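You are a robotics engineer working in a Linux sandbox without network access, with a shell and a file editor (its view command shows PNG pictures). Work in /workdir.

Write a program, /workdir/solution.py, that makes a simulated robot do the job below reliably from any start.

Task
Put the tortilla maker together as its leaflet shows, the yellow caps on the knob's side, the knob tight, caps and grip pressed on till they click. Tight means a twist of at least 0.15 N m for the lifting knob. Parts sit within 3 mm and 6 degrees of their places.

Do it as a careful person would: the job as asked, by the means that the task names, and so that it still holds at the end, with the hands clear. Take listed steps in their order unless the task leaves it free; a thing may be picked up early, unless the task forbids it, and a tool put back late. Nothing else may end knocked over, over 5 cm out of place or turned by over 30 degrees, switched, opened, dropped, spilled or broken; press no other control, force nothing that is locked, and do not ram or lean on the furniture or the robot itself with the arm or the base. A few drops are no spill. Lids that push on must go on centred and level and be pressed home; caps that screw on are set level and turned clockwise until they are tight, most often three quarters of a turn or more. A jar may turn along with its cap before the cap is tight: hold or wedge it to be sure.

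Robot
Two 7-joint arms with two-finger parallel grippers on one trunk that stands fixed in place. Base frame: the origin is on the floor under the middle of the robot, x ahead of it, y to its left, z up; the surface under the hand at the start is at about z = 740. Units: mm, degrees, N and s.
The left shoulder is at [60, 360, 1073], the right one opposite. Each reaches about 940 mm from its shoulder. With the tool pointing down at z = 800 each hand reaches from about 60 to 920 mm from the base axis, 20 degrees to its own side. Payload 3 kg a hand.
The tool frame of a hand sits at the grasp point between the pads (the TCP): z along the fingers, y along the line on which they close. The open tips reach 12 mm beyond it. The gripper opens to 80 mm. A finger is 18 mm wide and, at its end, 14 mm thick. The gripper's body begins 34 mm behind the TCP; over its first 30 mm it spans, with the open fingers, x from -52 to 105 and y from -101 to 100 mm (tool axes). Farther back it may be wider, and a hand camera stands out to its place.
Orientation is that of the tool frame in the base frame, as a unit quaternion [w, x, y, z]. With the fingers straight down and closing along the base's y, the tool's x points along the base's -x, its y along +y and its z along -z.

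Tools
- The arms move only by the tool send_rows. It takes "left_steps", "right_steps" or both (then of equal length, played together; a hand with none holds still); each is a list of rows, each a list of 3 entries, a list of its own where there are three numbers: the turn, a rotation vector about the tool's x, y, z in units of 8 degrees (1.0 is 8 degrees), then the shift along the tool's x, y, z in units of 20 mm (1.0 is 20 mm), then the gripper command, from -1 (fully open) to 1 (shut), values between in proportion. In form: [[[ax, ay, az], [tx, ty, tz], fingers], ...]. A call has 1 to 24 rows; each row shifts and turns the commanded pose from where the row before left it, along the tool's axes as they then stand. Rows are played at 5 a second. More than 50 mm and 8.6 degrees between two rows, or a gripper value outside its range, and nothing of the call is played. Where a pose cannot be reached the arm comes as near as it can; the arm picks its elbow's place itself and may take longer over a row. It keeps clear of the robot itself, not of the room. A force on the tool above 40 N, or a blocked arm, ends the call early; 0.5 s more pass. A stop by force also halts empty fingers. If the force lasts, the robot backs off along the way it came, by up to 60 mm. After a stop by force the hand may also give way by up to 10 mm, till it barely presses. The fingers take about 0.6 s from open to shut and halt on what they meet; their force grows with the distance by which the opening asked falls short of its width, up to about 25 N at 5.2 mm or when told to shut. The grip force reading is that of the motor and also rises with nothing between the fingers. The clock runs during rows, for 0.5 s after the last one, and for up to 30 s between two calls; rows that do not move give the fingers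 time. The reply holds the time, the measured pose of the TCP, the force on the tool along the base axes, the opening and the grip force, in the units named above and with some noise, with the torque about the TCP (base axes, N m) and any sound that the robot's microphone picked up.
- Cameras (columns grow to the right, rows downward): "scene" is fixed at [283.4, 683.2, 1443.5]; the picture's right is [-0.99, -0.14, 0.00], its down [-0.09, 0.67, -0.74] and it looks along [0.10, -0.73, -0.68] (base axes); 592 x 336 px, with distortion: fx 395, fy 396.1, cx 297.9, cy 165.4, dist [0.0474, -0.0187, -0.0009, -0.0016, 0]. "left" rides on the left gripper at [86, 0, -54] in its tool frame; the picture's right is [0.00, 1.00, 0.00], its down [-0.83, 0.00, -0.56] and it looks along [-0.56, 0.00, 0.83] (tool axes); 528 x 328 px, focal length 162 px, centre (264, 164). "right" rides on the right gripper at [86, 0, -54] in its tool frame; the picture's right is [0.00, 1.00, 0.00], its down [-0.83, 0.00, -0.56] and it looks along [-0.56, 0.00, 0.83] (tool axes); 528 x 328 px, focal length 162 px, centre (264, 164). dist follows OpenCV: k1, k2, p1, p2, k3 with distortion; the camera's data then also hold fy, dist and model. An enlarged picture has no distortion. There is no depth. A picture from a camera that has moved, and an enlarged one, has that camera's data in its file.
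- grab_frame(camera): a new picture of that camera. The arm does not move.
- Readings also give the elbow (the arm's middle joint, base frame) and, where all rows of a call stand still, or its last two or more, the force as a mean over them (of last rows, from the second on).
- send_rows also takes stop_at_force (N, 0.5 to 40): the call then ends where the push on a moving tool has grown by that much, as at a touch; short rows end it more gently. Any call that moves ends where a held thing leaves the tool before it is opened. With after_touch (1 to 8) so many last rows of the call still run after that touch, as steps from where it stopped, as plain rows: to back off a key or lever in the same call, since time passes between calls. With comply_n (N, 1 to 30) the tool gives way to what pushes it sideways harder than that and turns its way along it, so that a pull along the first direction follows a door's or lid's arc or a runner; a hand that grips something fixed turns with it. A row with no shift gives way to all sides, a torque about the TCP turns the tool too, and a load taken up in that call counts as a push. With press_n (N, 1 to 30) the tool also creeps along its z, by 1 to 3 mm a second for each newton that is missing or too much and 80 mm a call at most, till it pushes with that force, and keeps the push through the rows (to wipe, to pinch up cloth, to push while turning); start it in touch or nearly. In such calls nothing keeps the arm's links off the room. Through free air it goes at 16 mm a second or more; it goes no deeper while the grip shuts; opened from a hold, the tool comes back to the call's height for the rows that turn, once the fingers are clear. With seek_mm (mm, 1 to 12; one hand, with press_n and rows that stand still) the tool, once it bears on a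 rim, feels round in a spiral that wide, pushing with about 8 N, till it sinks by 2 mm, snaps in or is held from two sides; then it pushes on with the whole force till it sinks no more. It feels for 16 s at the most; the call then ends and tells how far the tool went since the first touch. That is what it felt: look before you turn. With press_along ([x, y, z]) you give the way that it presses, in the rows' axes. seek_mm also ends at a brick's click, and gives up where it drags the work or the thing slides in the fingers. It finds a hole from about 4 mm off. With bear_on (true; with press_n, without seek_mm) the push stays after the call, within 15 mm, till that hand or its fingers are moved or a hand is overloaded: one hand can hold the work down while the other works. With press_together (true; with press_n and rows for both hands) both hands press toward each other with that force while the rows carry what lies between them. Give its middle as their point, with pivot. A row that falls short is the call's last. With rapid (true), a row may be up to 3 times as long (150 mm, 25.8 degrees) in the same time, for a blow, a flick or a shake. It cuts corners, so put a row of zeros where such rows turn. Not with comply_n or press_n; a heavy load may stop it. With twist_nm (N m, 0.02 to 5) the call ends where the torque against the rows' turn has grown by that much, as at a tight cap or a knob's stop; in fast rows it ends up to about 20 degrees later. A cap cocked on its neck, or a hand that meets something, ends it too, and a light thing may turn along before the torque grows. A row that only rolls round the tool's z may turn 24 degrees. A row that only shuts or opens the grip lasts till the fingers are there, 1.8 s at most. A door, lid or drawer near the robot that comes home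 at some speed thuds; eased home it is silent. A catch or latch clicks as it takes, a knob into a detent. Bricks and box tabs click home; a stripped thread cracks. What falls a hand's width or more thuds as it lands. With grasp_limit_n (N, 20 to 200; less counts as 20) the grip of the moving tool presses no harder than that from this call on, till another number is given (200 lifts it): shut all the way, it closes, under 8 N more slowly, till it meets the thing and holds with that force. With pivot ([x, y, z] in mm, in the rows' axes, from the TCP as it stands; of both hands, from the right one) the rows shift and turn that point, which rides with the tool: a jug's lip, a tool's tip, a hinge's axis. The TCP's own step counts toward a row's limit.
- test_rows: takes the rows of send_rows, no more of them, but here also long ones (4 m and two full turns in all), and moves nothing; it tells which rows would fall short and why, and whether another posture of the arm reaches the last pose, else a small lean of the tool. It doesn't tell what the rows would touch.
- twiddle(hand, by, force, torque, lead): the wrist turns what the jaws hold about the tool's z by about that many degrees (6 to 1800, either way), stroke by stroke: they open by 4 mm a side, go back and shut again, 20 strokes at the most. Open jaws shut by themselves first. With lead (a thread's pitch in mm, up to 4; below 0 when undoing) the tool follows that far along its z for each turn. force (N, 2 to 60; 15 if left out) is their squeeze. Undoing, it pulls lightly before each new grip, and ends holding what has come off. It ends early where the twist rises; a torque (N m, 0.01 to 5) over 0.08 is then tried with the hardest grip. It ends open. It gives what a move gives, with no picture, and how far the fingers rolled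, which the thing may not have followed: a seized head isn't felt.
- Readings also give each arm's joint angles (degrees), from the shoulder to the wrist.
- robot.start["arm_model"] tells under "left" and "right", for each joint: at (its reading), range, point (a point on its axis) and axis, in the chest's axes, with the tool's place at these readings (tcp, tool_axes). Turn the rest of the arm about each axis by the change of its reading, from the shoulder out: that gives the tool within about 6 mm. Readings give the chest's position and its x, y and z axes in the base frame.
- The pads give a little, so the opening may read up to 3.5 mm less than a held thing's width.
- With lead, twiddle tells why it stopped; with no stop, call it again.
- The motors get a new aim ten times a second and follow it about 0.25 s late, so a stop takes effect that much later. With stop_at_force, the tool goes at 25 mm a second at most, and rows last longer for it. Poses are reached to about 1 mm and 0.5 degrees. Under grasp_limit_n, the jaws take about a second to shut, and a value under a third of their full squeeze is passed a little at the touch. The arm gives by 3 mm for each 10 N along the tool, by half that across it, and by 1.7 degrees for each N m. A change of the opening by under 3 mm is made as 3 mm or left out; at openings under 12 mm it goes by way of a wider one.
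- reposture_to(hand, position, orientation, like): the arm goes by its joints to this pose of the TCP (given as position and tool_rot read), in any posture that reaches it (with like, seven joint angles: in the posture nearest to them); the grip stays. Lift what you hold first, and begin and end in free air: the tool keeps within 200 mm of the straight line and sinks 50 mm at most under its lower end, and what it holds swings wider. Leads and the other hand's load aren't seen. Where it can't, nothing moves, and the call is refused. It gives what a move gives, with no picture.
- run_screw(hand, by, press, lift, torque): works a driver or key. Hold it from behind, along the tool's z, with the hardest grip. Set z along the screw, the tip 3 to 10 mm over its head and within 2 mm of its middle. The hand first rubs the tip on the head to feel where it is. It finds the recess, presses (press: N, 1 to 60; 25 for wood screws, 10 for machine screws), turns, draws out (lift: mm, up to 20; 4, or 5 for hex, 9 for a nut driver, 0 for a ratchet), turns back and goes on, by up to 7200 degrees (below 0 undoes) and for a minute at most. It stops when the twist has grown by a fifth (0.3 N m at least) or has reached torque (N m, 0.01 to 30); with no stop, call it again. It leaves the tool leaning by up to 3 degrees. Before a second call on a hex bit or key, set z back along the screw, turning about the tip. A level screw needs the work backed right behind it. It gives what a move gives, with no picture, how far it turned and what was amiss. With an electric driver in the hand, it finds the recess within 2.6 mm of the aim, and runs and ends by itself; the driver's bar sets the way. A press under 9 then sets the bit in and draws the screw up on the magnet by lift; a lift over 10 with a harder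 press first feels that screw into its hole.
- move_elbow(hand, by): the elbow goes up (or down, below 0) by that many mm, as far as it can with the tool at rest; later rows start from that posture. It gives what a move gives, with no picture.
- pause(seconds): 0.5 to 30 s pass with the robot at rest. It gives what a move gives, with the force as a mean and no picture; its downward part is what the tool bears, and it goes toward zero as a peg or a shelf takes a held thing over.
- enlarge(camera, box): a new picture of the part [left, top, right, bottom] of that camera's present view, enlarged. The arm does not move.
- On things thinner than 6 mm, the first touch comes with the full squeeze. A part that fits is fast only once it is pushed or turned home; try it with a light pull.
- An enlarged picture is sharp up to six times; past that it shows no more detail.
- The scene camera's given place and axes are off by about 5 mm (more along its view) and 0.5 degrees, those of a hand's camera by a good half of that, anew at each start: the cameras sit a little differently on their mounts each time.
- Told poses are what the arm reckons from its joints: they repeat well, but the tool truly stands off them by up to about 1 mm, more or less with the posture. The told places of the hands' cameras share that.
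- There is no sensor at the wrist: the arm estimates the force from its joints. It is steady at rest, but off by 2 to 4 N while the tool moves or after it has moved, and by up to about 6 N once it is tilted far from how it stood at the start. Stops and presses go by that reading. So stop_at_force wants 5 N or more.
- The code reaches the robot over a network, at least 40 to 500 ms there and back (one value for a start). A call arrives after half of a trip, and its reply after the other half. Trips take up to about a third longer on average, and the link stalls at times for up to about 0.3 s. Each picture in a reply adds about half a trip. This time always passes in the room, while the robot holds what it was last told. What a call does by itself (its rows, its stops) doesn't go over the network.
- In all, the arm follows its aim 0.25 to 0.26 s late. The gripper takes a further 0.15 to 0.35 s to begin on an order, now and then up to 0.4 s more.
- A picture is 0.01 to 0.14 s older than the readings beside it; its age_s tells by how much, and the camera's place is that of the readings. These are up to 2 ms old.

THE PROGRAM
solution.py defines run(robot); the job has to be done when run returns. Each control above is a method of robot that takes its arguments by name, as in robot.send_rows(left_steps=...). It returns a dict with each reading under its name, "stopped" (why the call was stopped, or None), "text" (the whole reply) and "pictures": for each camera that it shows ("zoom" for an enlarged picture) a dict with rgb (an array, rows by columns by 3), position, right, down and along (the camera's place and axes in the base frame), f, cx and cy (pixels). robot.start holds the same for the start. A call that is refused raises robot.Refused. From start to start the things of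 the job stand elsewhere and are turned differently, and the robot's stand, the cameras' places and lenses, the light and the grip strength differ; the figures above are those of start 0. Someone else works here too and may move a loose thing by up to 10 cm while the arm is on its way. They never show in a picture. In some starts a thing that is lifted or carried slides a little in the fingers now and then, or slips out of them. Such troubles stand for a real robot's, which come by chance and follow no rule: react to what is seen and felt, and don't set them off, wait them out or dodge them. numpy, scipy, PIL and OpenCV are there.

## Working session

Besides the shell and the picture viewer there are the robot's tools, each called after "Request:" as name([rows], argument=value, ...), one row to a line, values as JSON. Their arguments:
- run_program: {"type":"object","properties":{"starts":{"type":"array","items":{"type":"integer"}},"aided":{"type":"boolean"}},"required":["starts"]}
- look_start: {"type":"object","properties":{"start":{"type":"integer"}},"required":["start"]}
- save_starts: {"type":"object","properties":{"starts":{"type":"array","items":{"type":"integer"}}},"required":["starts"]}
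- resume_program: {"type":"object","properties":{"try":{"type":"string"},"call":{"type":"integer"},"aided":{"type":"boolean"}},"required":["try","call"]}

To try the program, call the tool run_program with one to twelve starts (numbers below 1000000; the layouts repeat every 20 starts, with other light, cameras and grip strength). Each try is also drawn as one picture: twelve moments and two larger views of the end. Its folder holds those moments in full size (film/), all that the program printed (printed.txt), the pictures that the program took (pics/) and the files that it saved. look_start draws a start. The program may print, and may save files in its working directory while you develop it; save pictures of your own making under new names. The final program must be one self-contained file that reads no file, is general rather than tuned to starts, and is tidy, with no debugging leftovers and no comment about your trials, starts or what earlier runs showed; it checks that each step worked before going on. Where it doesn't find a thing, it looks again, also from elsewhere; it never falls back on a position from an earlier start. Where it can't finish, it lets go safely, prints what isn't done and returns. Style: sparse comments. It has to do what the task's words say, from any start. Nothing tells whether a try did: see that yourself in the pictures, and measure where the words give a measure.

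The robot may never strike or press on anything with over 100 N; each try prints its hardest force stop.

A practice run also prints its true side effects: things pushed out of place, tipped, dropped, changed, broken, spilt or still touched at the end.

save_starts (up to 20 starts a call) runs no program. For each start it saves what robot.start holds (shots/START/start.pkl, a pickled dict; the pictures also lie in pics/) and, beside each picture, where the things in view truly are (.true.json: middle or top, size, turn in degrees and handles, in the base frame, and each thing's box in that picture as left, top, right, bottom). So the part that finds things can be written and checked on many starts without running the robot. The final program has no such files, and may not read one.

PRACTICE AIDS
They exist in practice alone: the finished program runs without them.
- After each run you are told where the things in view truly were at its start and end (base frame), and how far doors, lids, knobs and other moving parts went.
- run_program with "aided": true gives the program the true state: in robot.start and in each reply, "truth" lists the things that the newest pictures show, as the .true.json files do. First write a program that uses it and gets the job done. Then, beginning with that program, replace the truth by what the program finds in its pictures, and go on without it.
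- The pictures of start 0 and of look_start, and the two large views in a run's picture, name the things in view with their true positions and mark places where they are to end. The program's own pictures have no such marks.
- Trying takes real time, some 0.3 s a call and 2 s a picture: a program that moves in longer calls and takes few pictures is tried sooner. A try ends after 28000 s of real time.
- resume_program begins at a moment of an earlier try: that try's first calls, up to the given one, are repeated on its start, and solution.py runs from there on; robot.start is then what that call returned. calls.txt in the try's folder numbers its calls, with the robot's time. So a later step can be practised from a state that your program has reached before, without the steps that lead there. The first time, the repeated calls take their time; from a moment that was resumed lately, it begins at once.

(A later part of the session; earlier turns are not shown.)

```bash
cd /workdir && wc -l src/* && cat src/f_arm.py
```

```text
   97 src/a_geom.py
  133 src/b_shape.py
  138 src/c_parts.py
  184 src/d_vision.py
  192 src/e_find.py
   85 src/e_kin.py
  303 src/f_arm.py
  173 src/g_look.py
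  138 src/h_plan.py
  164 src/i_skill.py
  421 src/j_steps.py
 2028 total
# ---------------------------------------------------------------- an arm

class Lost(Failed):
    """The held part has left the fingers."""


class World:
    """The link to the robot, its newest readings and the things that it knows of."""

    def __init__(self, robot):
        self.robot = robot
        self.state = dict(robot.start)
        self.things = []
        self.area = None
        self.heights = [TABLE]  # of the base's underside, as measured so far
        self.heard = ""
        self.arms = {side: Arm(self, side) for side in HANDS}

    def call(self, control, **arguments):
        reply = getattr(self.robot, control)(**arguments)
        self.state.update(reply)
        self.heard += reply["text"]
        for arm in self.arms.values():
            if arm.held and arm.gap < 2.5:
                thing, arm.held = arm.held, None
                thing.pose = arm.pose @ arm.hold
                arm.aim = arm.pose
                raise Lost(f"the {thing.kind} slipped out of the fingers")
        return reply

    def play(self, paths, **options):
        """Sends each arm through its poses. Returns why it stopped early, if it did."""
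        for first in range(0, max(map(len, paths.values())), 24):
            steps = {arm.side + "_steps": arm.rows(path[first:first + 24]) for arm, path in paths.items()}
            stopped = self.call("send_rows", **steps, **options)["stopped"]
            if stopped or "press_n" in options:
                for arm in paths:
                    arm.aim = arm.pose
                return stopped
        return None

    def all(self, kind):
        return [t for t in self.things if t.kind == kind]

    def around(self, ignore=()):
        held = [arm.held for arm in self.arms.values()]
        return [t for t in self.things if t not in held and t not in ignore]

    def loose(self, kind):
        return [t for t in self.all(kind) if not t.seated]

    @property
    def base(self):
        return self.all("base")[0]

    @property
    def assembly(self):
        return [self.base] + [t for t in self.things if t.seated]

    def carry(self, move):
        for thing in self.assembly:
            thing.pose = move @ thing.pose

    def clearance(self, points, radii=0.0, ignore=()):
        return min([float((points[:, 2] - radii).min()) - TABLE] + [t.clearance(points, radii) for t in self.around(ignore)])


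class Arm:
    def __init__(self, world, side):
        self.world, self.side = world, side
        start = world.state
        self.chain = Chain(start["arm_model"][side], frame(start["chest position"], start["chest axes"]))
        self.aim = self.pose
        self.opening = 80.0
        self.held = self.hold = self.entry = self.tint = None
        self.told_mount = self.mount = inv(self.pose) @ told_pose(start["pictures"][side])
        self.wide, self.pad_shots = start["pictures"][side], []
        self.home = pinch((450, 370 * SIDE[side], TABLE + 460))
        self.home_joints = self.chain.solve(self.home)[0]

    def read(self, name):
        return np.array(self.world.state[f"{self.side}_{name}"], float)

    @property
    def pose(self):
        T = shift(self.read("position"))
        T[:3, :3] = Rotation.from_quat(np.roll(self.read("tool_rot"), -1)).as_matrix()
        return T

    @property
    def gap(self):
        return float(self.read("finger_gap"))

    @property
    def other(self):
        return self.world.arms[OTHER[self.side]]

    def rows(self, path):
        rows = []
        for T in path:
            step, self.aim = inv(self.aim) @ T, T
            rows.append([(rotvec(step) / 8).tolist(), (step[:3, 3] / 20).tolist(), 1 - self.opening / 40])
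        return rows

    def path(self, T, speed):
        count = max(distance(self.aim, T) / (speed / 5), angle(self.aim, T) / 7, 1)
        return between(self.aim, T, int(np.ceil(count)))

    def line(self, T, speed=150, **options):
        return self.world.play({self: self.path(T, speed)}, **options)

    def go(self, T, speed=150, **options):
        """A straight move that must not meet anything."""
        stopped = self.line(T, speed, **options)
        if stopped or distance(self.pose, T) > 8 or angle(self.pose, T) > 4:
            self.aim = self.pose
            raise Failed(f"the {self.side} arm did not arrive ({stopped})")

    def rest(self, rows=1):
        self.world.play({self: [self.aim] * rows})

    def fingers(self, opening):
        if opening != self.opening:
            self.opening = float(opening)
            self.rest()

    def links(self, q):
        """Balls that cover the wrist and the forearm."""
        T, elbow, wrist = self.chain.forward(q)
        centres = np.vstack([apply(T, [(0, 0, -150), (0, 0, -200), (0, 0, -250)]), np.linspace(wrist, elbow, 7)])
        return centres, np.array([48] * 3 + [72] * 6 + [105])

    def room(self, T, opening, q=None, ignore=()):
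        """How far the hand at T, and the arm at q, stay from everything on the table."""
        room = self.world.clearance(apply(T, hand_shape(round(opening)).skin), ignore=ignore)
        return room if q is None else min(room, self.world.clearance(*self.links(q), ignore=ignore))

    def effort(self, T, opening, ignore=(), beside=None):
        """How awkward and how tight the pose is; infinite where it can't be taken."""
        q, cost = self.chain.solve(T, passes=1)
        apart = 0 if q is None else self.apart(q, self.other.home_joints if beside is None else beside)
        if apart < 15:
            return np.inf
        cost += max(0, -SIDE[self.side] * T[1, 3]) / 200 + 30 / (apart - 10) - 1
        pieces = hand_shape(round(opening)).pieces
        centres, sizes = self.links(q)
        for points, radii in ((apply(T, np.vstack(pieces[:6])), 0), (apply(T, np.vstack(pieces[6:])), 2), (centres, sizes + 10)):
            room = self.world.clearance(points, radii, ignore)
            if room < 0.8:
                return np.inf
            cost += 3 / room
        return cost

    def apart(self, q, other_q):
        """The room between the two arms."""
        tools, balls = [], []
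        for arm, joints in ((self, q), (self.other, other_q)):
            tools.append(Thing("hand", arm.chain.forward(joints)[0], hand_shape(30)))
            balls.append(arm.links(joints))
        (a, ra), (b, rb) = balls
        return min((np.linalg.norm(a[:, None] - b, axis=2) - ra[:, None] - rb).min(), tools[0].clearance(b, rb),
                   tools[1].clearance(a, ra), tools[0].clearance(tools[1].points[::3]))

    def is_free(self, q0, q1, margin=14):
        """Whether the way from one posture to the other, by the joints or straight, clears everything."""
        count = int(np.ceil(np.abs(q1 - q0).max() / 2.5)) + 1
        straight = np.linspace(*(self.chain.forward(q)[0][:3, 3] for q in (q0, q1)), count)
        for q, point in zip(np.linspace(q0, q1, count), straight):
            swung = self.chain.forward(q)[0]
            for T in (swung, shift(point - swung[:3, 3]) @ swung):
                if self.room(T, self.gap, q) < margin or self.held and self.world.clearance(apply(T @ self.hold, self.held.shape.skin)) < margin:
                    return False
            if self.apart(q, self.other.read("joint angles")) < margin:
                return False
        return True

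    def lifted(self, T, height):
        """A pose above T, drawn away from the shoulder, the wall and the table's edge where they are close."""
        out = (T[:3, 3] - self.chain.shoulder) * (1, 1, 0)
        way = unit(out) * np.clip(370 - np.linalg.norm(out), 0, height) + height * Z
        if self.world.area is not None:
            inward = np.clip(self.world.area[0] + (90, 110) - T[:2, 3], 0, (2 * height, height / 2))
            way[:2] = max(way[0], inward[0]), way[1] + inward[1]
        return shift(way) @ T

    def perches(self, T, q):
        """The poses in free air that a straight move reaches from T, with their heights and postures."""
        found = [(0, T, q)] if self.is_free(q, q) else []
        for height in (25, 50, 80, 120, 170, 230):
            for pose, margin in ((self.lifted(T, height), 3), (raised(T, height), -np.inf)):
                there = self.chain.solve(pose, q)[0]
                if there is not None and self.is_free(there, there) and self.is_free(q, there, margin):
                    found.append((height, pose, there))
                    break
        return found

    def route(self, T):
        """The pose to rise to, the postures to swing through, and the pose from which to come down to T."""
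        goal = self.chain.solve(T)[0]
        if goal is None:
            raise Failed(f"a place is out of the {self.side} arm's reach")
        aside = lambda q, x, y: [self.chain.solve(shift(x, y * SIDE[self.side], 0) @ self.chain.forward(q)[0], q)[0]]
        detours = (lambda a, b: [], lambda a, b: aside((a + b) / 2, -80, 0), lambda a, b: aside(b, -30, 150),
                   lambda a, b: aside(a, -30, 150), lambda a, b: [np.r_[self.home_joints[:6], (a[6] + b[6]) / 2]])
        options = itertools.product(range(len(detours)), self.perches(self.aim, self.read("joint angles")), self.perches(T, goal))
        length = lambda k, start, end: 25 * k * (k + 2) + start[0] + end[0] + max(start[0], end[0])
        for k, (up, first, a), (down, last, b) in sorted(options, key=lambda option: length(*option)):
            stops = detours[k](a, b) + [b]
            if stops[0] is not None and all(self.is_free(*leg) for leg in zip([a] + stops, stops)):
                log("route", self.side, k, up, down, self.held and self.held.kind) if k or up + down > 170 else None  # DEV
                return first, stops, last
        raise Failed(f"no free way for the {self.side} arm")

    def travel(self, T):
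        for _ in range(4):
            first, stops, last = self.route(T)
            if first is self.aim:
                break
            self.go(first)
        else:
            raise Failed(f"no free way for the {self.side} arm")
        for q in stops[:-1]:
            self.swing(self.chain.forward(q)[0], q)
        self.swing(last, stops[-1])
        if last is not T:
            self.go(T, 100)

    def swing(self, T, q):
        quaternion = np.roll(Rotation.from_matrix(T[:3, :3]).as_quat(), 1)
        try:
            stopped = self.world.call("reposture_to", hand=self.side, position=T[:3, 3].tolist(),
                                      orientation=quaternion.tolist(), like=q.tolist())["stopped"]
        except self.world.robot.Refused:
            now, start, path = self.read("joint angles"), self.aim, []
            for pose in [self.chain.forward(p)[0] for p in np.linspace(now, q, 12)[1:-1]] + [T]:
                path += self.path(pose, 150)
                self.aim = pose
            self.aim = start
            stopped = self.world.play({self: path})
        self.aim = T
        if stopped or distance(self.pose, T) > 8 or angle(self.pose, T) > 4:
            self.aim = self.pose
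            raise Failed(f"the {self.side} arm did not arrive ({stopped})")

    def park(self):
        if distance(self.aim, self.home) > 30:
            self.travel(self.home)

    def picture(self, points=None, box=None):
        """The camera's picture, enlarged to a box or to what holds the points (tool frame)."""
        size = np.array(self.wide["rgb"].shape[1::-1])
        if box is None:
            uv = np.clip(View(self.wide, self.mount).project(points), 0, size)
            half = size / 2 * np.clip(((np.ptp(uv, axis=0) + 12) / size).max(), 1 / 6, 1)
            middle = np.clip((uv.min(0) + uv.max(0)) / 2, half, size - half)
            box = np.r_[middle - half, middle + half] / np.tile(size, 2)
        pixels = [int(round(v)) for v in np.tile(size, 2) * box]
        return self.world.robot.enlarge(camera=self.side, box=pixels)["pictures"]["zoom"]

    def look(self, points=None, box=None):
        """A view of the points (base frame), or of a share of the whole picture."""
        picture = self.picture(None if points is None else apply(inv(self.pose), points), box)
        tool = told_pose(picture) @ inv(self.told_mount)
        view = View(picture, tool @ self.mount, Thing("hand", tool, hand_shape(round(self.gap))))
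        view.tint = self.tint
        return view

    def calibrate(self):
        """Finds where the camera truly sits on the hand, from the finger pads at two openings."""
        self.mount, self.pad_shots = self.told_mount, []
        for opening in (80, 26):
            self.fingers(opening)
            pads = pad_shape(self.gap)
            if not self.pad_shots:
                view = View(self.picture([(0, -70, -15), (0, 70, 25)]), self.mount)
                moves = moves_about(self.mount, span(8, 1), span(8, 1), span(15, 1.5), 0, 0, 0)
                found = fit([view], pads, moves[np.argmax(sweep([view], pads, np.eye(4), moves, 0.6))],
                            (3, 3, 3, 0, 0, 1), (1.5, 1, 0.5), axes=self.mount)[0]
                self.mount = inv(found) @ self.mount
            halves = np.array_split(pads.edges[:, :3], 2)
            self.pad_shots += [(View(self.picture(half), self.mount), pads) for half in halves]
        self.fit_mount()

    def fit_mount(self, views=(), thing=None):
        """Fits the camera's place to the pads, and its aim to views of one thing from several sides."""
        shots = self.pad_shots + [(view, thing.shape) for view in views]

        def placed(view, v):
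            in_tool = inv(view.hand.pose) @ thing.pose @ motion(v[6:]) if view.hand else np.eye(4)
            return view.pose @ inv(self.mount @ motion(v)) @ in_tool

        x, sigma = np.zeros(12), np.array([3, 3, 3, 0.5, 0.5, 0.5, 9, 9, 9, 0.01, 0.01, 3])
        for reach in (1.2, 0.8, 0.5, 0.3, 0.25):
            traces = [{**t, "weight": t["weight"] * (0.1 if view.hand else 1)} for view, shape in shots
                      for t in trace_all([view], shape, placed(view, x), reach * (5 if view.hand else 1))]
            x = robust_step(lambda v: np.concatenate([misses([t], placed(t["view"], v)) for t in traces]), x, sigma, traces)
        score = np.mean([support([view], pads, placed(view, x), tolerance=0.2) for view, pads in self.pad_shots])
        log("mount", self.side, x, score, thing and (thing.pose @ motion(x[6:]))[:3, 3], [round(support([v], thing.shape, placed(v, x)), 2) for v in views])  # DEV
        if score < 0.6:
            raise Failed(f"the {self.side} camera does not show its fingers")
        self.mount = self.mount @ motion(x)
```

```bash
cd /workdir && cat src/h_plan.py src/i_skill.py
```

```text
# ---------------------------------------------------------------- choosing grasps

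# Where each part is pinched: the point, the yaws of the hand with the part's width there, and the pitches.
POST_SIDES = {0: 30, 90: 20, 180: 30, 270: 20}
GRASPS = {
    "liner": ((94.5, 0, 14), {90: 7, 270: 7}, span(30, 15)),
    "short post": ((0, 0, 54), POST_SIDES, span(90, 15)),
    "tall post": ((0, 0, 78), POST_SIDES, span(90, 15)),
    "plate": ((0, 3, 33), {90: 29.6, 270: 29.6}, span(30, 10)),
    "lever": ((0, 5, 12), {90: 30, 270: 30}, span(30, 10)),
    "pin": ((7, 0, 0), {0: 18}, span(20, 10)),
    "cap": ((12.5, 0, 0.6), {180: 16.5}, span(20, 10)),
    "grip": ((32, 0, 0), {0: 26, 180: 26}, span(45, 15)),
    "knob": ((0, 0, 20), dict.fromkeys(range(0, 360, 30), 28), span(45, 15)),
}
SLACK = 8  # how much wider than a part the fingers open around it


@dataclasses.dataclass
class Grasp:
    arm: Arm
    tool: np.ndarray  # in the part's frame
    width: float
    cost: float
    goal: np.ndarray = None


@dataclasses.dataclass
class Task:
    """Where a part is to go, in the frame of the base."""
    kind: str
    seats: list
    entry: np.ndarray  # from the seat to where the part is clear of it
    joint: tuple = None  # the point of the part that the camera should see
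    extra: object = None  # a further cost of a grasp at its goal
    filter: object = None  # whether a grasp will do at its goal


def level_roll(thing):
    """Rolls a round part's frame about its axis so that its z points as far up as it can."""
    if thing.kind in ("pin", "cap", "grip"):
        up = thing.pose[2, :3]
        thing.pose = thing.pose @ turn(X, np.degrees(np.arctan2(-up[1], up[2])))
    if thing.kind == "lever":
        thing.pose = max((thing.pose @ twin for twin in twins("lever")), key=lambda T: T[2, 2])


def all_grasps(world, kind):
    point, widths, pitches = GRASPS[kind]
    return [Grasp(arm, backed(pinch(point, yaw, pitch), way), width, (pitch / 30) ** 2 + (way - 3) / 2.5)
            for arm in world.arms.values() for yaw, width in widths.items() for pitch in pitches for way in (3, 5.5, 8)]


def strain(grasp, pose, ignore=()):
    """The effort of holding a part that is at this pose, and of getting to and from it."""
    T = pose @ grasp.tool
    if T[2, 2] > -0.45 or abs(T[2, 1]) > 0.55:
        return np.inf
    cost = grasp.arm.effort(T, grasp.width + SLACK, ignore)
    if np.isfinite(cost):
        cost += 0.3 * grasp.arm.effort(raised(backed(T, 25), 25), grasp.width + SLACK, ignore)
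        cost += min(grasp.arm.chain.solve(grasp.arm.lifted(raised(T, 50), 60), passes=1)[1], 10)
    return cost + (lean(T[:3, 2], -Z) / 40) ** 2


def picks(world, thing):
    level_roll(thing)
    options = [dataclasses.replace(g, cost=g.cost + strain(g, thing.pose)) for g in all_grasps(world, thing.kind)]
    return sorted((g for g in options if np.isfinite(g.cost)), key=lambda g: g.cost)


def easiest(world, thing, extra=None):
    """The best grasp on a part that stays where it is; a hand that is near it is preferred."""
    price = lambda g, pose: distance(g.arm.aim, pose) / 100 + (extra(g, pose) if extra else 0)
    grasps = picks(world, thing)
    if grasp := cheapest(grasps, [thing.pose], price):
        return grasp
    raise Failed(f"no way to take hold of the {thing.kind}")


def placing_cost(world, task, thing, grasp, goal):
    T, entry = goal @ grasp.tool, shift(world.base.pose[:3, :3] @ task.entry)
    if lean(T[:3, 2], -Z) > 33 or task.filter and not task.filter(grasp, goal):
        return np.inf
    cost = strain(grasp, goal, [thing])
    if np.isinf(cost) or np.isinf(strain(grasp, entry @ goal, [thing])):
        return np.inf
    if task.joint is not None:
        screens = [s for t in world.assembly for s in t.solids]
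        cost += 4 * hidden(apply(goal, [task.joint]), (T @ grasp.arm.mount)[:3, 3], screens)[0]
    return cost + (task.extra(grasp, goal) if task.extra else 0)


def cheapest(grasps, goals, price):
    best = None
    for grasp, goal in itertools.product(grasps, goals):
        if best and grasp.cost > best.cost:
            break
        cost = grasp.cost + price(grasp, goal)
        if cost < (best.cost if best else np.inf):
            best = dataclasses.replace(grasp, cost=cost, goal=goal)
    return best


def plan_placing(world, task, thing, grasps):
    return cheapest(grasps, [world.base.pose @ seat for seat in task.seats], functools.partial(placing_cost, world, task, thing))


def free_spots(world, thing):
    """Places on the bare table, the roomiest and most central first."""
    (x0, y0), (x1, _) = world.area
    spots = np.array([(x, y, TABLE + 2) for x in np.arange(x0 + 50, x1 - 150, 25) for y in np.arange(y0 + 100, 350, 25)])
    room = clearances(spots, [s for t in world.around([thing]) for s in t.solids]) - np.linalg.norm(thing.shape.hi - thing.shape.lo) / 2
    worth = np.minimum(room, 60) - 0.15 * np.linalg.norm(spots[:, :2] - (480, 0), axis=1)
    chosen = []
    for k in np.argsort(-worth):
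        if room[k] > 12 and all(np.linalg.norm(spots[k] - spot) > 90 for spot in chosen):
            chosen.append(spots[k])
    return [spot - 2 * Z for spot in chosen[:6]]


def plan_stopover(world, task, thing, grasps):
    """A way to set the part down so that it can then be taken to a goal."""
    onward = [p for g in all_grasps(world, thing.kind) if task and g.cost < 4.5 and (p := plan_placing(world, task, thing, [g]))]
    best, lowest = None, np.inf
    for spot in free_spots(world, thing):
        for stance, yaw in itertools.product(range(3 if "post" in thing.kind else 1), range(0, 360, 30)):
            pose = shift(spot) @ turn(Z, yaw) @ probes(thing.kind, stance)[0]
            first = cheapest(grasps[:16], [pose], lambda g, goal: strain(g, goal, [thing]))
            if first and first.cost < lowest:
                cost = first.cost + min([g.cost + strain(g, pose, [thing]) for g in onward] + [40])
                if cost < lowest:
                    best, lowest = first, cost
        if lowest < 25:
            break
    return best


# ---------------------------------------------------------------- handling parts

def inspect(arm, thing):
    """Measures a loose part from close by, and makes sure that it and its neighbours are where they were."""
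    world = arm.world
    arm.rest()
    if forget_moved(world, [arm.look(box=(0, 0, 1, 1))], thing.middle):
        raise Failed("something has been moved")
    views = [arm.look(thing.points)]
    level = grounded(thing)
    start, freedom = (thing.pose, (3, 3, 0.7, 0.5, 0.5, 3)) if level is None else (level, FLAT)
    fits = [refit(world, views, thing, freedom, start=start @ other) for other in [UPRIGHT] + LOOKALIKES.get(thing.kind, [])]
    T, score = max([(fits[0][0], fits[0][1] + 0.02)] + fits[1:], key=lambda r: r[1])
    if score < 0.45:
        world.things.remove(thing)
        raise Failed(f"the {thing.kind} is not where it was")
    same, thing.pose = alike(thing.kind, T, thing.pose, 5, 7), T
    if not same:
        raise Failed(f"the {thing.kind} lies differently")


def close_on(thing, grasp, loose=True):
    arm = grasp.arm
    log("take", thing.kind, arm.side, thing.middle, grasp.cost, rotvec(grasp.tool))  # DEV
    arm.other.park()
    arm.fingers(grasp.width + SLACK)
    arm.travel(raised(backed(thing.pose @ grasp.tool, 25), 25))
    if loose:
        inspect(arm, thing)
    arm.go(backed(thing.pose @ grasp.tool, 25), 60)
    left = advance(arm, 25 * arm.aim[:3, 2], 9, 25)
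    if left > 2.5 and advance(arm, left * arm.aim[:3, 2], 9, 8) > 3:
        raise Failed(f"the fingers meet something beside the {thing.kind}")
    arm.fingers(0)
    log("closed", arm.gap, arm.read("grasp_force"), arm.read("force"))  # DEV
    if not -4 < arm.gap - grasp.width < 2:
        raise Failed(f"the fingers missed the {thing.kind}")


def take(thing, grasp):
    arm = grasp.arm
    close_on(thing, grasp)
    arm.held, arm.hold, arm.entry = thing, inv(arm.aim) @ thing.pose, None
    arm.go(raised(arm.aim, 30), 50)
    arm.rest()
    see_held(arm)


def release(arm, width):
    thing, arm.held = arm.held, None
    if thing:
        thing.pose = arm.pose @ arm.hold
    arm.fingers(width + SLACK)
    arm.go(backed(arm.aim, 25), 60)
    arm.go(raised(arm.aim, 25), 100)


def see_base(world, views):
    """Measures the base with its posts. Once the plate hides most of it, its height is taken as known."""
    base, firm = world.base, [t for t in world.assembly if t.kind in ("base", "short post", "tall post")]
    others = [t for t in world.things if t not in firm]
    covered = any(t.kind == "plate" for t in world.assembly)
    start = shift(*base.pose[:2, 3], np.median(world.heights)) @ turn(Z, heading(base.pose[:3, 0]))
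    T, score = refit(world, views, joined(firm), FLAT if covered else (3, 3, 2, 0.3, 0.3, 3), start=start, known=others)
    if score < 0.45:
        raise Failed("the base is not where it was")
    if not covered:
        world.heights.append(T[2, 3])
    world.carry(T @ inv(base.pose))


def align(arm, seat, gap, focus=None, anchor=None):
    """Brings the held part to the gap before its seat, seeing both in the same pictures.

    anchor is the mating part, a point on it, and where that point belongs on the base."""
    world, thing = arm.world, arm.held
    for _ in range(5):
        arm.rest()
        thing.pose = arm.pose @ arm.hold
        close = [] if focus is None else [near(apply(thing.pose, focus), 26)]
        views = [arm.look(points) for points in [world.base.points, thing.points] + close]
        see_held(arm, views[1:])
        see_base(world, views)
        goal = world.base.pose @ seat @ inv(arm.hold)
        if anchor:
            mate, point, place = anchor
            seen = refit(world, views, mate, (1, 1, 0, 0, 0, 0.3))[0]
            error = apply(inv(world.base.pose) @ seen, point) - place
            goal = shift(world.base.pose[:3, :3] @ (error - error @ unit(gap) * unit(gap))) @ goal
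            log("anchor", apply(inv(world.base.pose) @ seen, point) - place)  # DEV
        if arm.room(goal, arm.gap) < -0.5 or arm.chain.solve(goal, passes=1)[0] is None:
            raise Failed(f"the {thing.kind} has slid too far in the fingers")
        T = shift(world.base.pose[:3, :3] @ gap) @ goal
        settled = distance(T, arm.aim) < 1.3 and angle(T, arm.aim) < 1
        log("align", thing.kind, "daim", T[:3, 3] - arm.aim[:3, 3], angle(T, arm.aim), "hold", arm.hold[:3, 3], "base", world.base.pose[:3, 3], rotvec(world.base.pose))  # DEV
        arm.go(T, 30, stop_at_force=10)
        if settled:
            return
    raise Failed(f"the {thing.kind} does not hold still")


def advance(arm, way, force, speed=15):
    """Moves till the push has grown by the force. Returns how much of the way is left."""
    start = arm.pose
    offset = arm.aim @ inv(start)
    if arm.line(shift(way) @ arm.aim, speed, stop_at_force=force):
        arm.aim = offset @ arm.pose
    left = float((start[:3, 3] + way - arm.pose[:3, 3]) @ unit(way))
    log("advance", way, "moved", arm.pose[:3, 3] - start[:3, 3], "left", left, arm.read("force"), bool(arm.world.state["stopped"]))  # DEV
    return left


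def press(arm, direction, force, rows=4, **options):
    start = arm.pose  # DEV
    along = (direction @ arm.pose[:3, :3]).tolist()
    arm.world.play({arm: [arm.aim] * rows}, press_n=force, press_along=along, **options)
    log("press", options, "moved", arm.pose[:3, 3] - start[:3, 3], arm.read("force"), brief(arm.world.state))  # DEV


def check_seat(arm, thing, seat, limit=3.0, turn_limit=4.0):
    """Looks whether a part that has been let go lies in its seat."""
    world = arm.world
    arm.rest()
    views = [arm.look(world.base.points), arm.look(thing.points)]
    see_base(world, views)
    thing.pose, score = refit(world, views, thing, (2, 2, 2, 2, 2, 2))
    goal = world.base.pose @ seat
    thing.seated = False  # DEV
    log("check", thing.kind, score, apply(inv(world.base.pose), thing.middle) - apply(seat, thing.shape.middle), rotvec(inv(goal) @ thing.pose))  # DEV
    if score < 0.45 or not alike(thing.kind, thing.pose, goal, limit, turn_limit):
        raise Failed(f"the {thing.kind} is not in its place")
    thing.seated = True


def set_down(arm, grasp):
    arm.travel(raised(grasp.goal, 25) @ inv(arm.hold))
    arm.rest()
    see_held(arm)
    arm.go(raised(grasp.goal, 6) @ inv(arm.hold), 40)
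    advance(arm, -7.5 * Z, 6, 10)
    release(arm, grasp.width)


def fetch(world, task):
    """Picks up a part and brings it before one of its seats. Returns the grasp and that seat."""
    for _ in range(4):
        options = [(thing, picks(world, thing)) for thing in world.loose(task.kind)]
        plans = [(thing, plan) for thing, grasps in options if (plan := plan_placing(world, task, thing, grasps))]
        if plans:
            thing, grasp = min(plans, key=lambda p: p[1].cost)
            seat = inv(world.base.pose) @ grasp.goal
            take(thing, grasp)
            grasp.arm.travel(world.base.pose @ shift(task.entry) @ seat @ inv(grasp.arm.hold))
            grasp.arm.entry = grasp.arm.aim
            return grasp, seat
        thing, grasps = max(options, key=lambda o: len(o[1]), default=(None, None))
        grasp = grasps and plan_stopover(world, task, thing, grasps)
        if not grasp:
            break
        take(thing, grasp)
        set_down(grasp.arm, grasp)
    raise Failed(f"no way to bring the {task.kind} to its place")
```

```bash
cd /workdir && cat src/j_steps.py
```

```text
# ---------------------------------------------------------------- the leaflet's steps

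ROLLS = [turn(X, a) for a in (0, -12, 12, -24, 24)]
HINGES = {"plate": (103, 57), "lever": (-103, 80)}
LEVELS = {"plate": 24, "lever": 69}
FAR_ENDS = {"plate": (55, -51, 0), "lever": (0, 155, 0)}
PUSH_FITS = {"cap": (18, 11.5), "grip": (60, 24)}  # length, and how far it goes over its mate
STUD = shift(55, -51, 44)
RIMS = sorted(face - end for face in (-36, -15, 16) for end in (36.3, 49)) + [-4.3]
SPIRAL = np.array([0.3 * np.sqrt(k) * np.array([0, np.sin(2.4 * k), np.cos(2.4 * k)]) for k in range(18)])


def fit_liner(world):
    grasp, seat = fetch(world, Task("liner", [shift(0, 0, 20)], 25 * Z))
    arm, thing = grasp.arm, grasp.arm.held
    align(arm, seat, 12 * Z)
    advance(arm, -12.5 * Z, 6, 10)
    release(arm, grasp.width)
    check_seat(arm, thing, seat, 2, 1.2)


def fit_post(world, kind, y):
    holes = [shift(x, y, 8) for x in (-26, 26)]
    holes = [hole for hole in holes if all(distance(world.base.pose @ hole, t.pose) > 5 for t in world.assembly)]
    grasp, seat = fetch(world, Task(kind, [hole @ twin for hole in holes for twin in twins(kind)], 36 * Z, (0, 0, 18)))
    arm, thing = grasp.arm, grasp.arm.held
    align(arm, seat, 20 * Z, (0, 0, 0))
    if advance(arm, -23 * Z, 7, 10) > 5:
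        press(arm, -Z, 15, seek_mm=2)
    release(arm, grasp.width)
    check_seat(arm, thing, seat, 3.5)
    thing.pose = world.base.pose @ seat


def draw_base_near(world):
    """Draws the base toward the robot by a post, where its far end is out of easy reach."""
    way = min(world.base.pose[0, 3] - 630, world.base.points[:, 0].min() - world.area[0, 0])
    while way > 15 and min(t.clearance(world.base.points - (way + 5) * X) for t in world.around(world.assembly)) < 3:
        way -= 5
    if way <= 15:
        return
    post = min((t for t in world.assembly if "post" in t.kind), key=lambda t: t.pose[0, 3])
    grasp = cheapest(picks(world, post), [shift(-way * X) @ post.pose], lambda g, goal: strain(g, goal, world.assembly))
    close_on(post, grasp)
    left = advance(grasp.arm, -way * X, 22, 25)
    world.carry(shift((left - way) * X))
    release(grasp.arm, grasp.width)
    grasp.arm.rest()
    see_base(world, [grasp.arm.look(world.base.points)])


def nudge(arm, move):
    """A very small level move, repeated till the readings show it."""
    goal = move @ arm.pose
    for _ in range(5):
        way, twist = (goal - arm.pose)[:3, 3] * (1, 1, 0), rotvec(goal @ inv(arm.pose))[2]
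        way[np.abs(way) < 0.3] = 0
        if not way.any() and abs(twist) < 0.2:
            break
        arm.go(shift(arm.aim[:3, 3] + 0.7 * way) @ turn(Z, 0.8 * twist) @ shift(-arm.aim[:3, 3]) @ arm.aim, 15, stop_at_force=10)


def true_up(world, kind):
    """Sets the plate or the lever straight, with its hole in line with those of the posts."""
    thing, (y, z), seat = world.all(kind)[0], HINGES[kind], shift(LEVELS[kind] * Z)
    grasp = easiest(world, thing)
    arm, marks = grasp.arm, np.array([(0, y, 0), FAR_ENDS[kind]])
    arm.other.park()
    for rounds_left in range(4, -1, -1):
        end = apply(world.base.pose, (0, y + 15 * np.sign(y), z + 15))
        peer(arm, end, world.base.middle)
        views = [arm.look(world.base.points), arm.look(near(end, 42))]
        see_base(world, views)
        start = world.base.pose @ seat @ shift((inv(world.base.pose) @ thing.pose)[:3, 3] * (1, 1, 0))
        thing.pose, score = refit(world, views, thing, FLAT, start=start)
        at_hinge, at_end = apply(inv(world.base.pose @ seat) @ thing.pose, marks) - marks
        log("true_up", thing.kind, score, at_hinge, at_end)  # DEV
        if abs(at_hinge[1]) < 0.5 and np.linalg.norm(at_end) < 1.2 or not rounds_left:
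            break
        close_on(thing, grasp, loose=False)
        nudge(arm, world.base.pose @ seat @ inv(thing.pose))
        release(arm, grasp.width)
        thing.pose = world.base.pose @ seat
    if score < 0.4 or np.linalg.norm([at_hinge, at_end], axis=1).max() > 2.8:
        raise Failed(f"the {kind} does not lie straight")


def fit_hinged(world, kind, hole, clear):
    grasp, seat = fetch(world, Task(kind, [shift(LEVELS[kind] * Z)], (clear + 8) * Z))
    arm, thing = grasp.arm, grasp.arm.held
    align(arm, seat, clear * Z, hole)
    advance(arm, (6 - clear) * Z, 8, 25)
    advance(arm, -7.5 * Z, 8, 10)
    release(arm, grasp.width)
    check_seat(arm, thing, seat, 6, 2)


def thread_pin(arm, pin, seat):
    """Feeds the pin past each rim that its tip or its shoulder can catch on, trying a little aside where it does."""
    world = arm.world
    offset = (inv(world.base.pose) @ arm.aim @ arm.hold)[:3, 3] - seat[:3, 3]
    out, centre = offset[0], offset * (0, 1, 1)

    def feed(out, aside):
        arm.line(world.base.pose @ shift(out * X + aside) @ seat @ inv(arm.hold), 10, stop_at_force=6)
        f, st, b = arm.read("force"), bool(world.state["stopped"]), world.base.pose  # DEV
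        pin.pose = arm.pose @ arm.hold
        see_base(world, [arm.look(world.base.points)])
        rel = inv(world.base.pose @ shift(seat[:3, 3])) @ pin.pose  # DEV
        log("feed", out, aside[1:], "head", rel[:3, 3], "F", f @ b[:3, :3], st, "base", apply(inv(b) @ world.base.pose, seat[:3, 3]) - seat[:3, 3], angle(b, world.base.pose))  # DEV
        return (inv(world.base.pose) @ pin.pose)[0, 3] - seat[0, 3]

    for rim in RIMS:
        for k, aside in enumerate(centre + SPIRAL):
            if k:
                feed(out - 2.5, aside)
            if out < rim + 5:
                out = feed(rim + 5, aside)
            if out > rim + 2:
                centre = 0.7 * aside
                break
        else:
            raise Failed("the pin does not go through")


def nearest(world, point):
    """The fitted part that is closest to a point of the base."""
    return min((t for t in world.assembly if t.seated), key=lambda t: np.linalg.norm(t.middle - apply(world.base.pose, point)))


def post_anchor(world, side, y, z):
    post, hole = nearest(world, (26 * side, y, 45)), np.array([36 * side, y, z])
    return post, apply(inv(post.pose) @ world.base.pose, hole), hole


def fit_pin(world, hinge):
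    y, z = HINGES[hinge]
    seat = shift(-54, y, z)
    if pin := started(world, "pin", seat, -X, 72):
        grasp = easiest(world, pin)
        close_on(pin, grasp, loose=False)
        grasp.arm.hold = inv(grasp.arm.aim) @ pin.pose
    else:
        true_up(world, hinge)
        grasp, seat = fetch(world, Task("pin", [seat @ roll for roll in ROLLS], -100 * X))
        pin = grasp.arm.held
        align(grasp.arm, seat, -93 * X, (103, 0, 0), post_anchor(world, -1, y, z))
    thread_pin(grasp.arm, pin, seat)
    release(grasp.arm, grasp.width)
    check_seat(grasp.arm, pin, seat)


def best_stroke(arm, goal):
    """The yaw at which the hand best begins its clockwise strokes on the knob, and how long they can be."""
    knobs, yaws = arm.world.all("knob"), range(360, 0, -10)
    poses = [goal @ backed(pinch(GRASPS["knob"][0], yaw), 4) for yaw in yaws]
    rolls = [arm.chain.solve(T, passes=1)[0][6] if arm.effort(T, 28 + SLACK, knobs) < 12 else np.nan for T in poses]
    joined = np.abs(np.diff(rolls * 2)) < 25
    way, _, yaw = max((10 * int(np.cumprod(joined[k:k + 13]).sum()) - 20, -abs(np.nan_to_num(rolls[k]) + 55), yaws[k] - 10) for k in range(36))
    return yaw, way


def tighten(arm, turns):
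    """Screws the knob down in strokes till the fingers feel a lasting twist against them."""
    world, top = arm.world, arm.aim
    way = best_stroke(arm, world.base.pose @ STUD)[1]
    idle, felt = [arm.read("wrist_torque")[2]], [0.0]

    def roll(degrees, step, **options):
        path = between(arm.aim, backed(arm.aim, -degrees / 200) @ turn(Z, degrees), int(np.ceil(abs(degrees) / step)))
        world.play({arm: path}, **options)
        return arm.read("wrist_torque")[2] - np.mean(idle)

    for turned in np.arange(0, turns + 3, way / 360):
        if turned < turns - 1.5:
            roll(way, 22 if turned else 8, twist_nm=0.35)
        while turned >= turns - 1.5 and angle(arm.aim, top) < way - 20:
            felt.append(roll(15, 8))
            if felt[-1] > 0.2 or np.mean(felt[-2:]) > 0.13:
                twist = np.mean([roll(1.5, 1) for _ in range(8)])
                log("twist", turned, turns, np.array(felt[-3:]), twist, np.mean(idle))  # DEV
                if twist > 0.18:
                    return
        arm.fingers(28 + SLACK)
        roll(-angle(arm.aim, top), 22)
        top = backed(top, -way / 360 * (turned < turns))
        arm.go(top)
        idle.append(arm.read("wrist_torque")[2])
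        arm.fingers(0)
        if not 24 < arm.gap < 30:
            break
    raise Failed("the knob does not get tight")


def started(world, kind, seat, direction, reach):
    """The loose part, if any, that is on its way into the seat already."""
    for thing in world.loose(kind):
        offset = (inv(world.base.pose) @ thing.pose)[:3, 3] - seat[:3, 3]
        out = offset @ direction
        if -4 < out < reach and alike(kind, thing.pose, world.base.pose @ shift(out * direction) @ seat, 5, 15):
            return thing
    return None


def fit_knob(world):
    goal = world.base.pose @ STUD
    strokes = {arm: best_stroke(arm, goal) for arm in world.arms.values()}
    log("strokes", list(strokes.values()))  # DEV

    def begins_stroke(grasp, pose):
        yaw, way = strokes[grasp.arm]
        return way > 40 and angle(pose @ grasp.tool, goal @ pinch((0, 0, 0), yaw)) < 5

    if knob := started(world, "knob", STUD, Z, 9):
        arm = max(strokes, key=lambda a: strokes[a][1])
        close_on(knob, Grasp(arm, inv(knob.pose) @ shift(knob.pose[:3, 3] - goal[:3, 3]) @ goal @ pinch((0, 0, 24), strokes[arm][0]), 28, 0))
    else:
        grasp, seat = fetch(world, Task("knob", [STUD @ turn(Z, a) for a in range(0, 360, 10)], 30 * Z, filter=begins_stroke))
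        arm, knob = grasp.arm, grasp.arm.held
        align(arm, seat, 16 * Z, (0, 0, -5), (world.all("plate")[0], (55, -51, 31), (55, -51, 55)))
        if advance(arm, -13 * Z, 6, 8) > 5.5:
            raise Failed("the knob does not go over the stud")
        knob.pose, arm.held = arm.pose @ arm.hold, None
    tighten(arm, knob.pose[2, 3] - (world.base.pose @ STUD)[2, 3])
    knob.pose = world.base.pose @ STUD
    release(arm, 28)
    check_seat(arm, knob, STUD)


def best_prop(arm, point, direction, beside, tilts=(0, 15, 30, 42)):
    """The cost of pushing on a point with the side of the shut fingers, and the pose for it."""
    options = []
    for sense, tilt, roll in itertools.product((1, -1), tilts, span(30, 15)):
        T = shift(point) @ turn(direction, roll) @ pinch((0, 0, 0), heading(sense * direction), -sense * tilt)
        T = T @ shift(9 * sense, 0, -10 if tilt else -4)
        cost = arm.effort(shift(-5 * direction) @ T, 0, beside=beside) + ((tilt - 15) / 15) ** 2 + (roll / 20) ** 2
        if np.isfinite(cost):
            cost += arm.effort(raised(shift(-12 * direction) @ T, 40), 0, beside=beside)
        options.append((cost, T))
    return min(options, key=lambda o: o[0])


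def prop(arm, point, direction, **options):
    """Sets the shut fingers against a point."""
    cost, T = best_prop(arm, point, direction, arm.other.read("joint angles"), **options)
    if np.isinf(cost):
        raise Failed(f"no way for the {arm.side} hand to push")
    arm.fingers(0)
    arm.travel(shift(-12 * direction) @ T)
    advance(arm, 13 * direction, 6, 10)


def squeeze(arm, direction):
    """Presses both hands toward each other, harder and harder, till what lies between them snaps."""
    world, helper = arm.world, arm.other
    apart = distance(arm.pose, helper.pose)
    for _ in range(16):
        pushes = np.array([-arm.read("force"), helper.read("force")]) @ direction
        log("squeeze", pushes, apart - distance(arm.pose, helper.pose), arm.read("force"))  # DEV
        if "snap" in world.heard or pushes.min() > 29 or pushes.max() > 34 or distance(arm.pose, helper.pose) < apart - 12:
            break
        if SKIP and arm.gap > 5 and pushes.min() > 6: break  # DEV
        uneven = np.clip(0.15 * (pushes[1] - pushes[0]), -1.5, 1.5)
        world.play({hand: between(hand.aim, shift((step + uneven) * direction) @ hand.aim, 2) for hand, step in ((arm, 1.8), (helper, -1.8))})
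    world.play({hand: between(hand.aim, hand.pose, 5) for hand in (arm, helper)})


def withdraw(arm, direction):
    arm.go(shift(-8 * direction) @ arm.aim, 30)
    arm.go(raised(shift(-12 * direction) @ arm.aim, 45), 80)


def push_fit(world, kind, seat, anchor, mate, back):
    """Slides a cap or the grip onto its mate and presses it home, while the other hand backs the mate."""
    length, depth = PUSH_FITS[kind]
    out = seat[:3, 0]
    inward = -world.base.pose[:3, :3] @ out
    if any(t.seated and distance(t.pose, world.base.pose @ seat) < 8 for t in world.all(kind)):
        return

    def backing(grasp, goal):
        q = grasp.arm.chain.solve(goal @ grasp.tool)[0]
        return best_prop(grasp.arm.other, apply(mate.pose, back), -inward, q)[0]

    world.heard = ""
    if thing := started(world, kind, seat, out, depth - 3):
        grasp = easiest(world, thing, backing)
        arm = grasp.arm
        close_on(thing, grasp, loose=False)
        arm.hold = inv(arm.aim) @ thing.pose
        prop(arm.other, apply(mate.pose, back), -inward)
    else:
        grasp, seat = fetch(world, Task(kind, [seat @ roll for roll in ROLLS], (depth + 20) * out, extra=backing))
        arm, thing = grasp.arm, grasp.arm.held
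        prop(arm.other, apply(mate.pose, back), -inward)
        align(arm, seat, (depth + 12) * out, (-8, 0, 0), anchor)
        slide_on(arm, inward, depth)
    thing.pose, arm.held = arm.pose @ arm.hold, None
    squeeze(arm, inward)
    thing.pose, thing.seated = world.base.pose @ seat, "snap" in world.heard
    release(arm, grasp.width)
    if not thing.seated:
        prop(arm, apply(thing.pose, (length + 2) * X), inward, tilts=[0])
        squeeze(arm, inward)
        thing.seated = "snap" in world.heard
        withdraw(arm, inward)
    withdraw(arm.other, -inward)
    arm.other.park()
    if not thing.seated:
        raise Failed(f"the {kind} did not click")
    arm.rest()
    see_base(world, [arm.look(world.base.points)])


def slide_on(arm, inward, depth):
    """From 12 mm before the mate's end, slides the held part over it, trying a little aside where it catches."""
    start, axes, backed_at = shift(9 * inward) @ arm.aim, (arm.aim @ arm.hold)[:3, :3], arm.other.pose
    for aside in 1.8 * SPIRAL:
        arm.go(shift(axes @ aside) @ start, 15)
        left = advance(arm, (depth + 0.5) * inward, 7, 8) + (arm.other.pose - backed_at)[:3, 3] @ inward
        if left < depth / 2 - 2:
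            return
    raise Failed(f"the {arm.held.kind} does not go on")


def fit_cap(world, hinge):
    y, z = HINGES[hinge]
    push_fit(world, "cap", shift(37.5, y, z), post_anchor(world, 1, y, z), nearest(world, (-3, y, z)), (0, 0, 0))


def fit_grip(world):
    lever = world.all("lever")[0]
    push_fit(world, "grip", shift(0, 125, 80) @ turn(Z, 90), (lever, (0, 149, 11), (0, 149, 80)), lever, (0, -118, 11))


def get_ready(world):
    for arm in world.arms.values():
        arm.park()
        arm.calibrate()
    survey(world)


TRIES = 6
SWAYS = (0, 30, -25)
STEPS = [
    ("finding the parts", get_ready),
    ("the liner", fit_liner),
    ("the first short post", fit_post, "short post", 103), ("the second short post", fit_post, "short post", 103),
    ("the first tall post", fit_post, "tall post", -103), ("the second tall post", fit_post, "tall post", -103),
    ("drawing the base into reach", draw_base_near),
    ("the plate", fit_hinged, "plate", (0, 100, 30), 80), ("the plate's pin", fit_pin, "plate"),
    ("the knob", fit_knob), ("straightening the plate", true_up, "plate"),
    ("the lever", fit_hinged, "lever", (0, -103, 5), 35), ("the lever's pin", fit_pin, "lever"),
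    ("the first cap", fit_cap, "plate"), ("the second cap", fit_cap, "lever"),
    ("the grip", fit_grip), ("straightening the lever", true_up, "lever"),
]


def put_away(arm):
    """Draws a held part back from the work and lays it on the table."""
    world, thing = arm.world, arm.held
    if arm.entry is not None and arm.line(arm.entry, 15, stop_at_force=7):
        return release(arm, arm.gap)
    grasp = plan_stopover(world, None, thing, [Grasp(arm, inv(arm.hold), arm.gap, 0)])
    try:
        if grasp:
            return set_down(arm, grasp)
    except Failed:
        if not arm.held:
            raise
    size = np.linalg.norm(thing.shape.hi - thing.shape.lo)
    for spot in free_spots(world, thing)[:1]:
        arm.travel(shift(spot + (size + 20) * Z - arm.aim[:3, 3]) @ arm.aim)
    advance(arm, (TABLE + 14 - arm.aim[2, 3]) * Z, 6, 15)
    return release(arm, arm.gap)


def clear_hands(world):
    """Frees both hands and takes them away from the work."""
    for arm in sorted(world.arms.values(), key=lambda a: a.held is not None):
        arm.line(arm.pose, 30)
        if not arm.held and arm.room(arm.pose, arm.gap) < 14:
            release(arm, arm.gap if arm.opening == 0 and arm.gap > 3 else arm.opening - SLACK)
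    for arm in sorted(world.arms.values(), key=lambda a: a.held is not None):
        if arm.held:
            put_away(arm)
        arm.park()


def persist(world, step, *arguments):
    """Tries a step several times, clearing the hands and looking over the table anew in between."""
    for attempt in range(TRIES):
        try:
            if attempt:
                clear_hands(world)
                survey(world, SWAYS[attempt % len(SWAYS)])
            return step(world, *arguments)
        except (Failed, world.robot.Refused) as error:
            trouble = error
            failed(world, error, attempt)  # DEV
    raise Failed(str(trouble))


def run(robot):
    robot = dev_robot(robot)  # DEV
    world, todo = World(robot), list(STEPS)
    todo = dev_restore(world)  # DEV
    try:
        while todo:
            checkpoint(world, len(STEPS) - len(todo))  # DEV
            persist(world, *todo[0][1:])
            todo.pop(0)
    except Failed as error:
        print(f"Stopped, because {error}. Not done: {', '.join(step[0] for step in todo)}.")
    for _ in range(3):
        try:
            return clear_hands(world)
        except (Failed, robot.Refused) as error:
            print(f"The hands are not clear yet: {error}.")
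```

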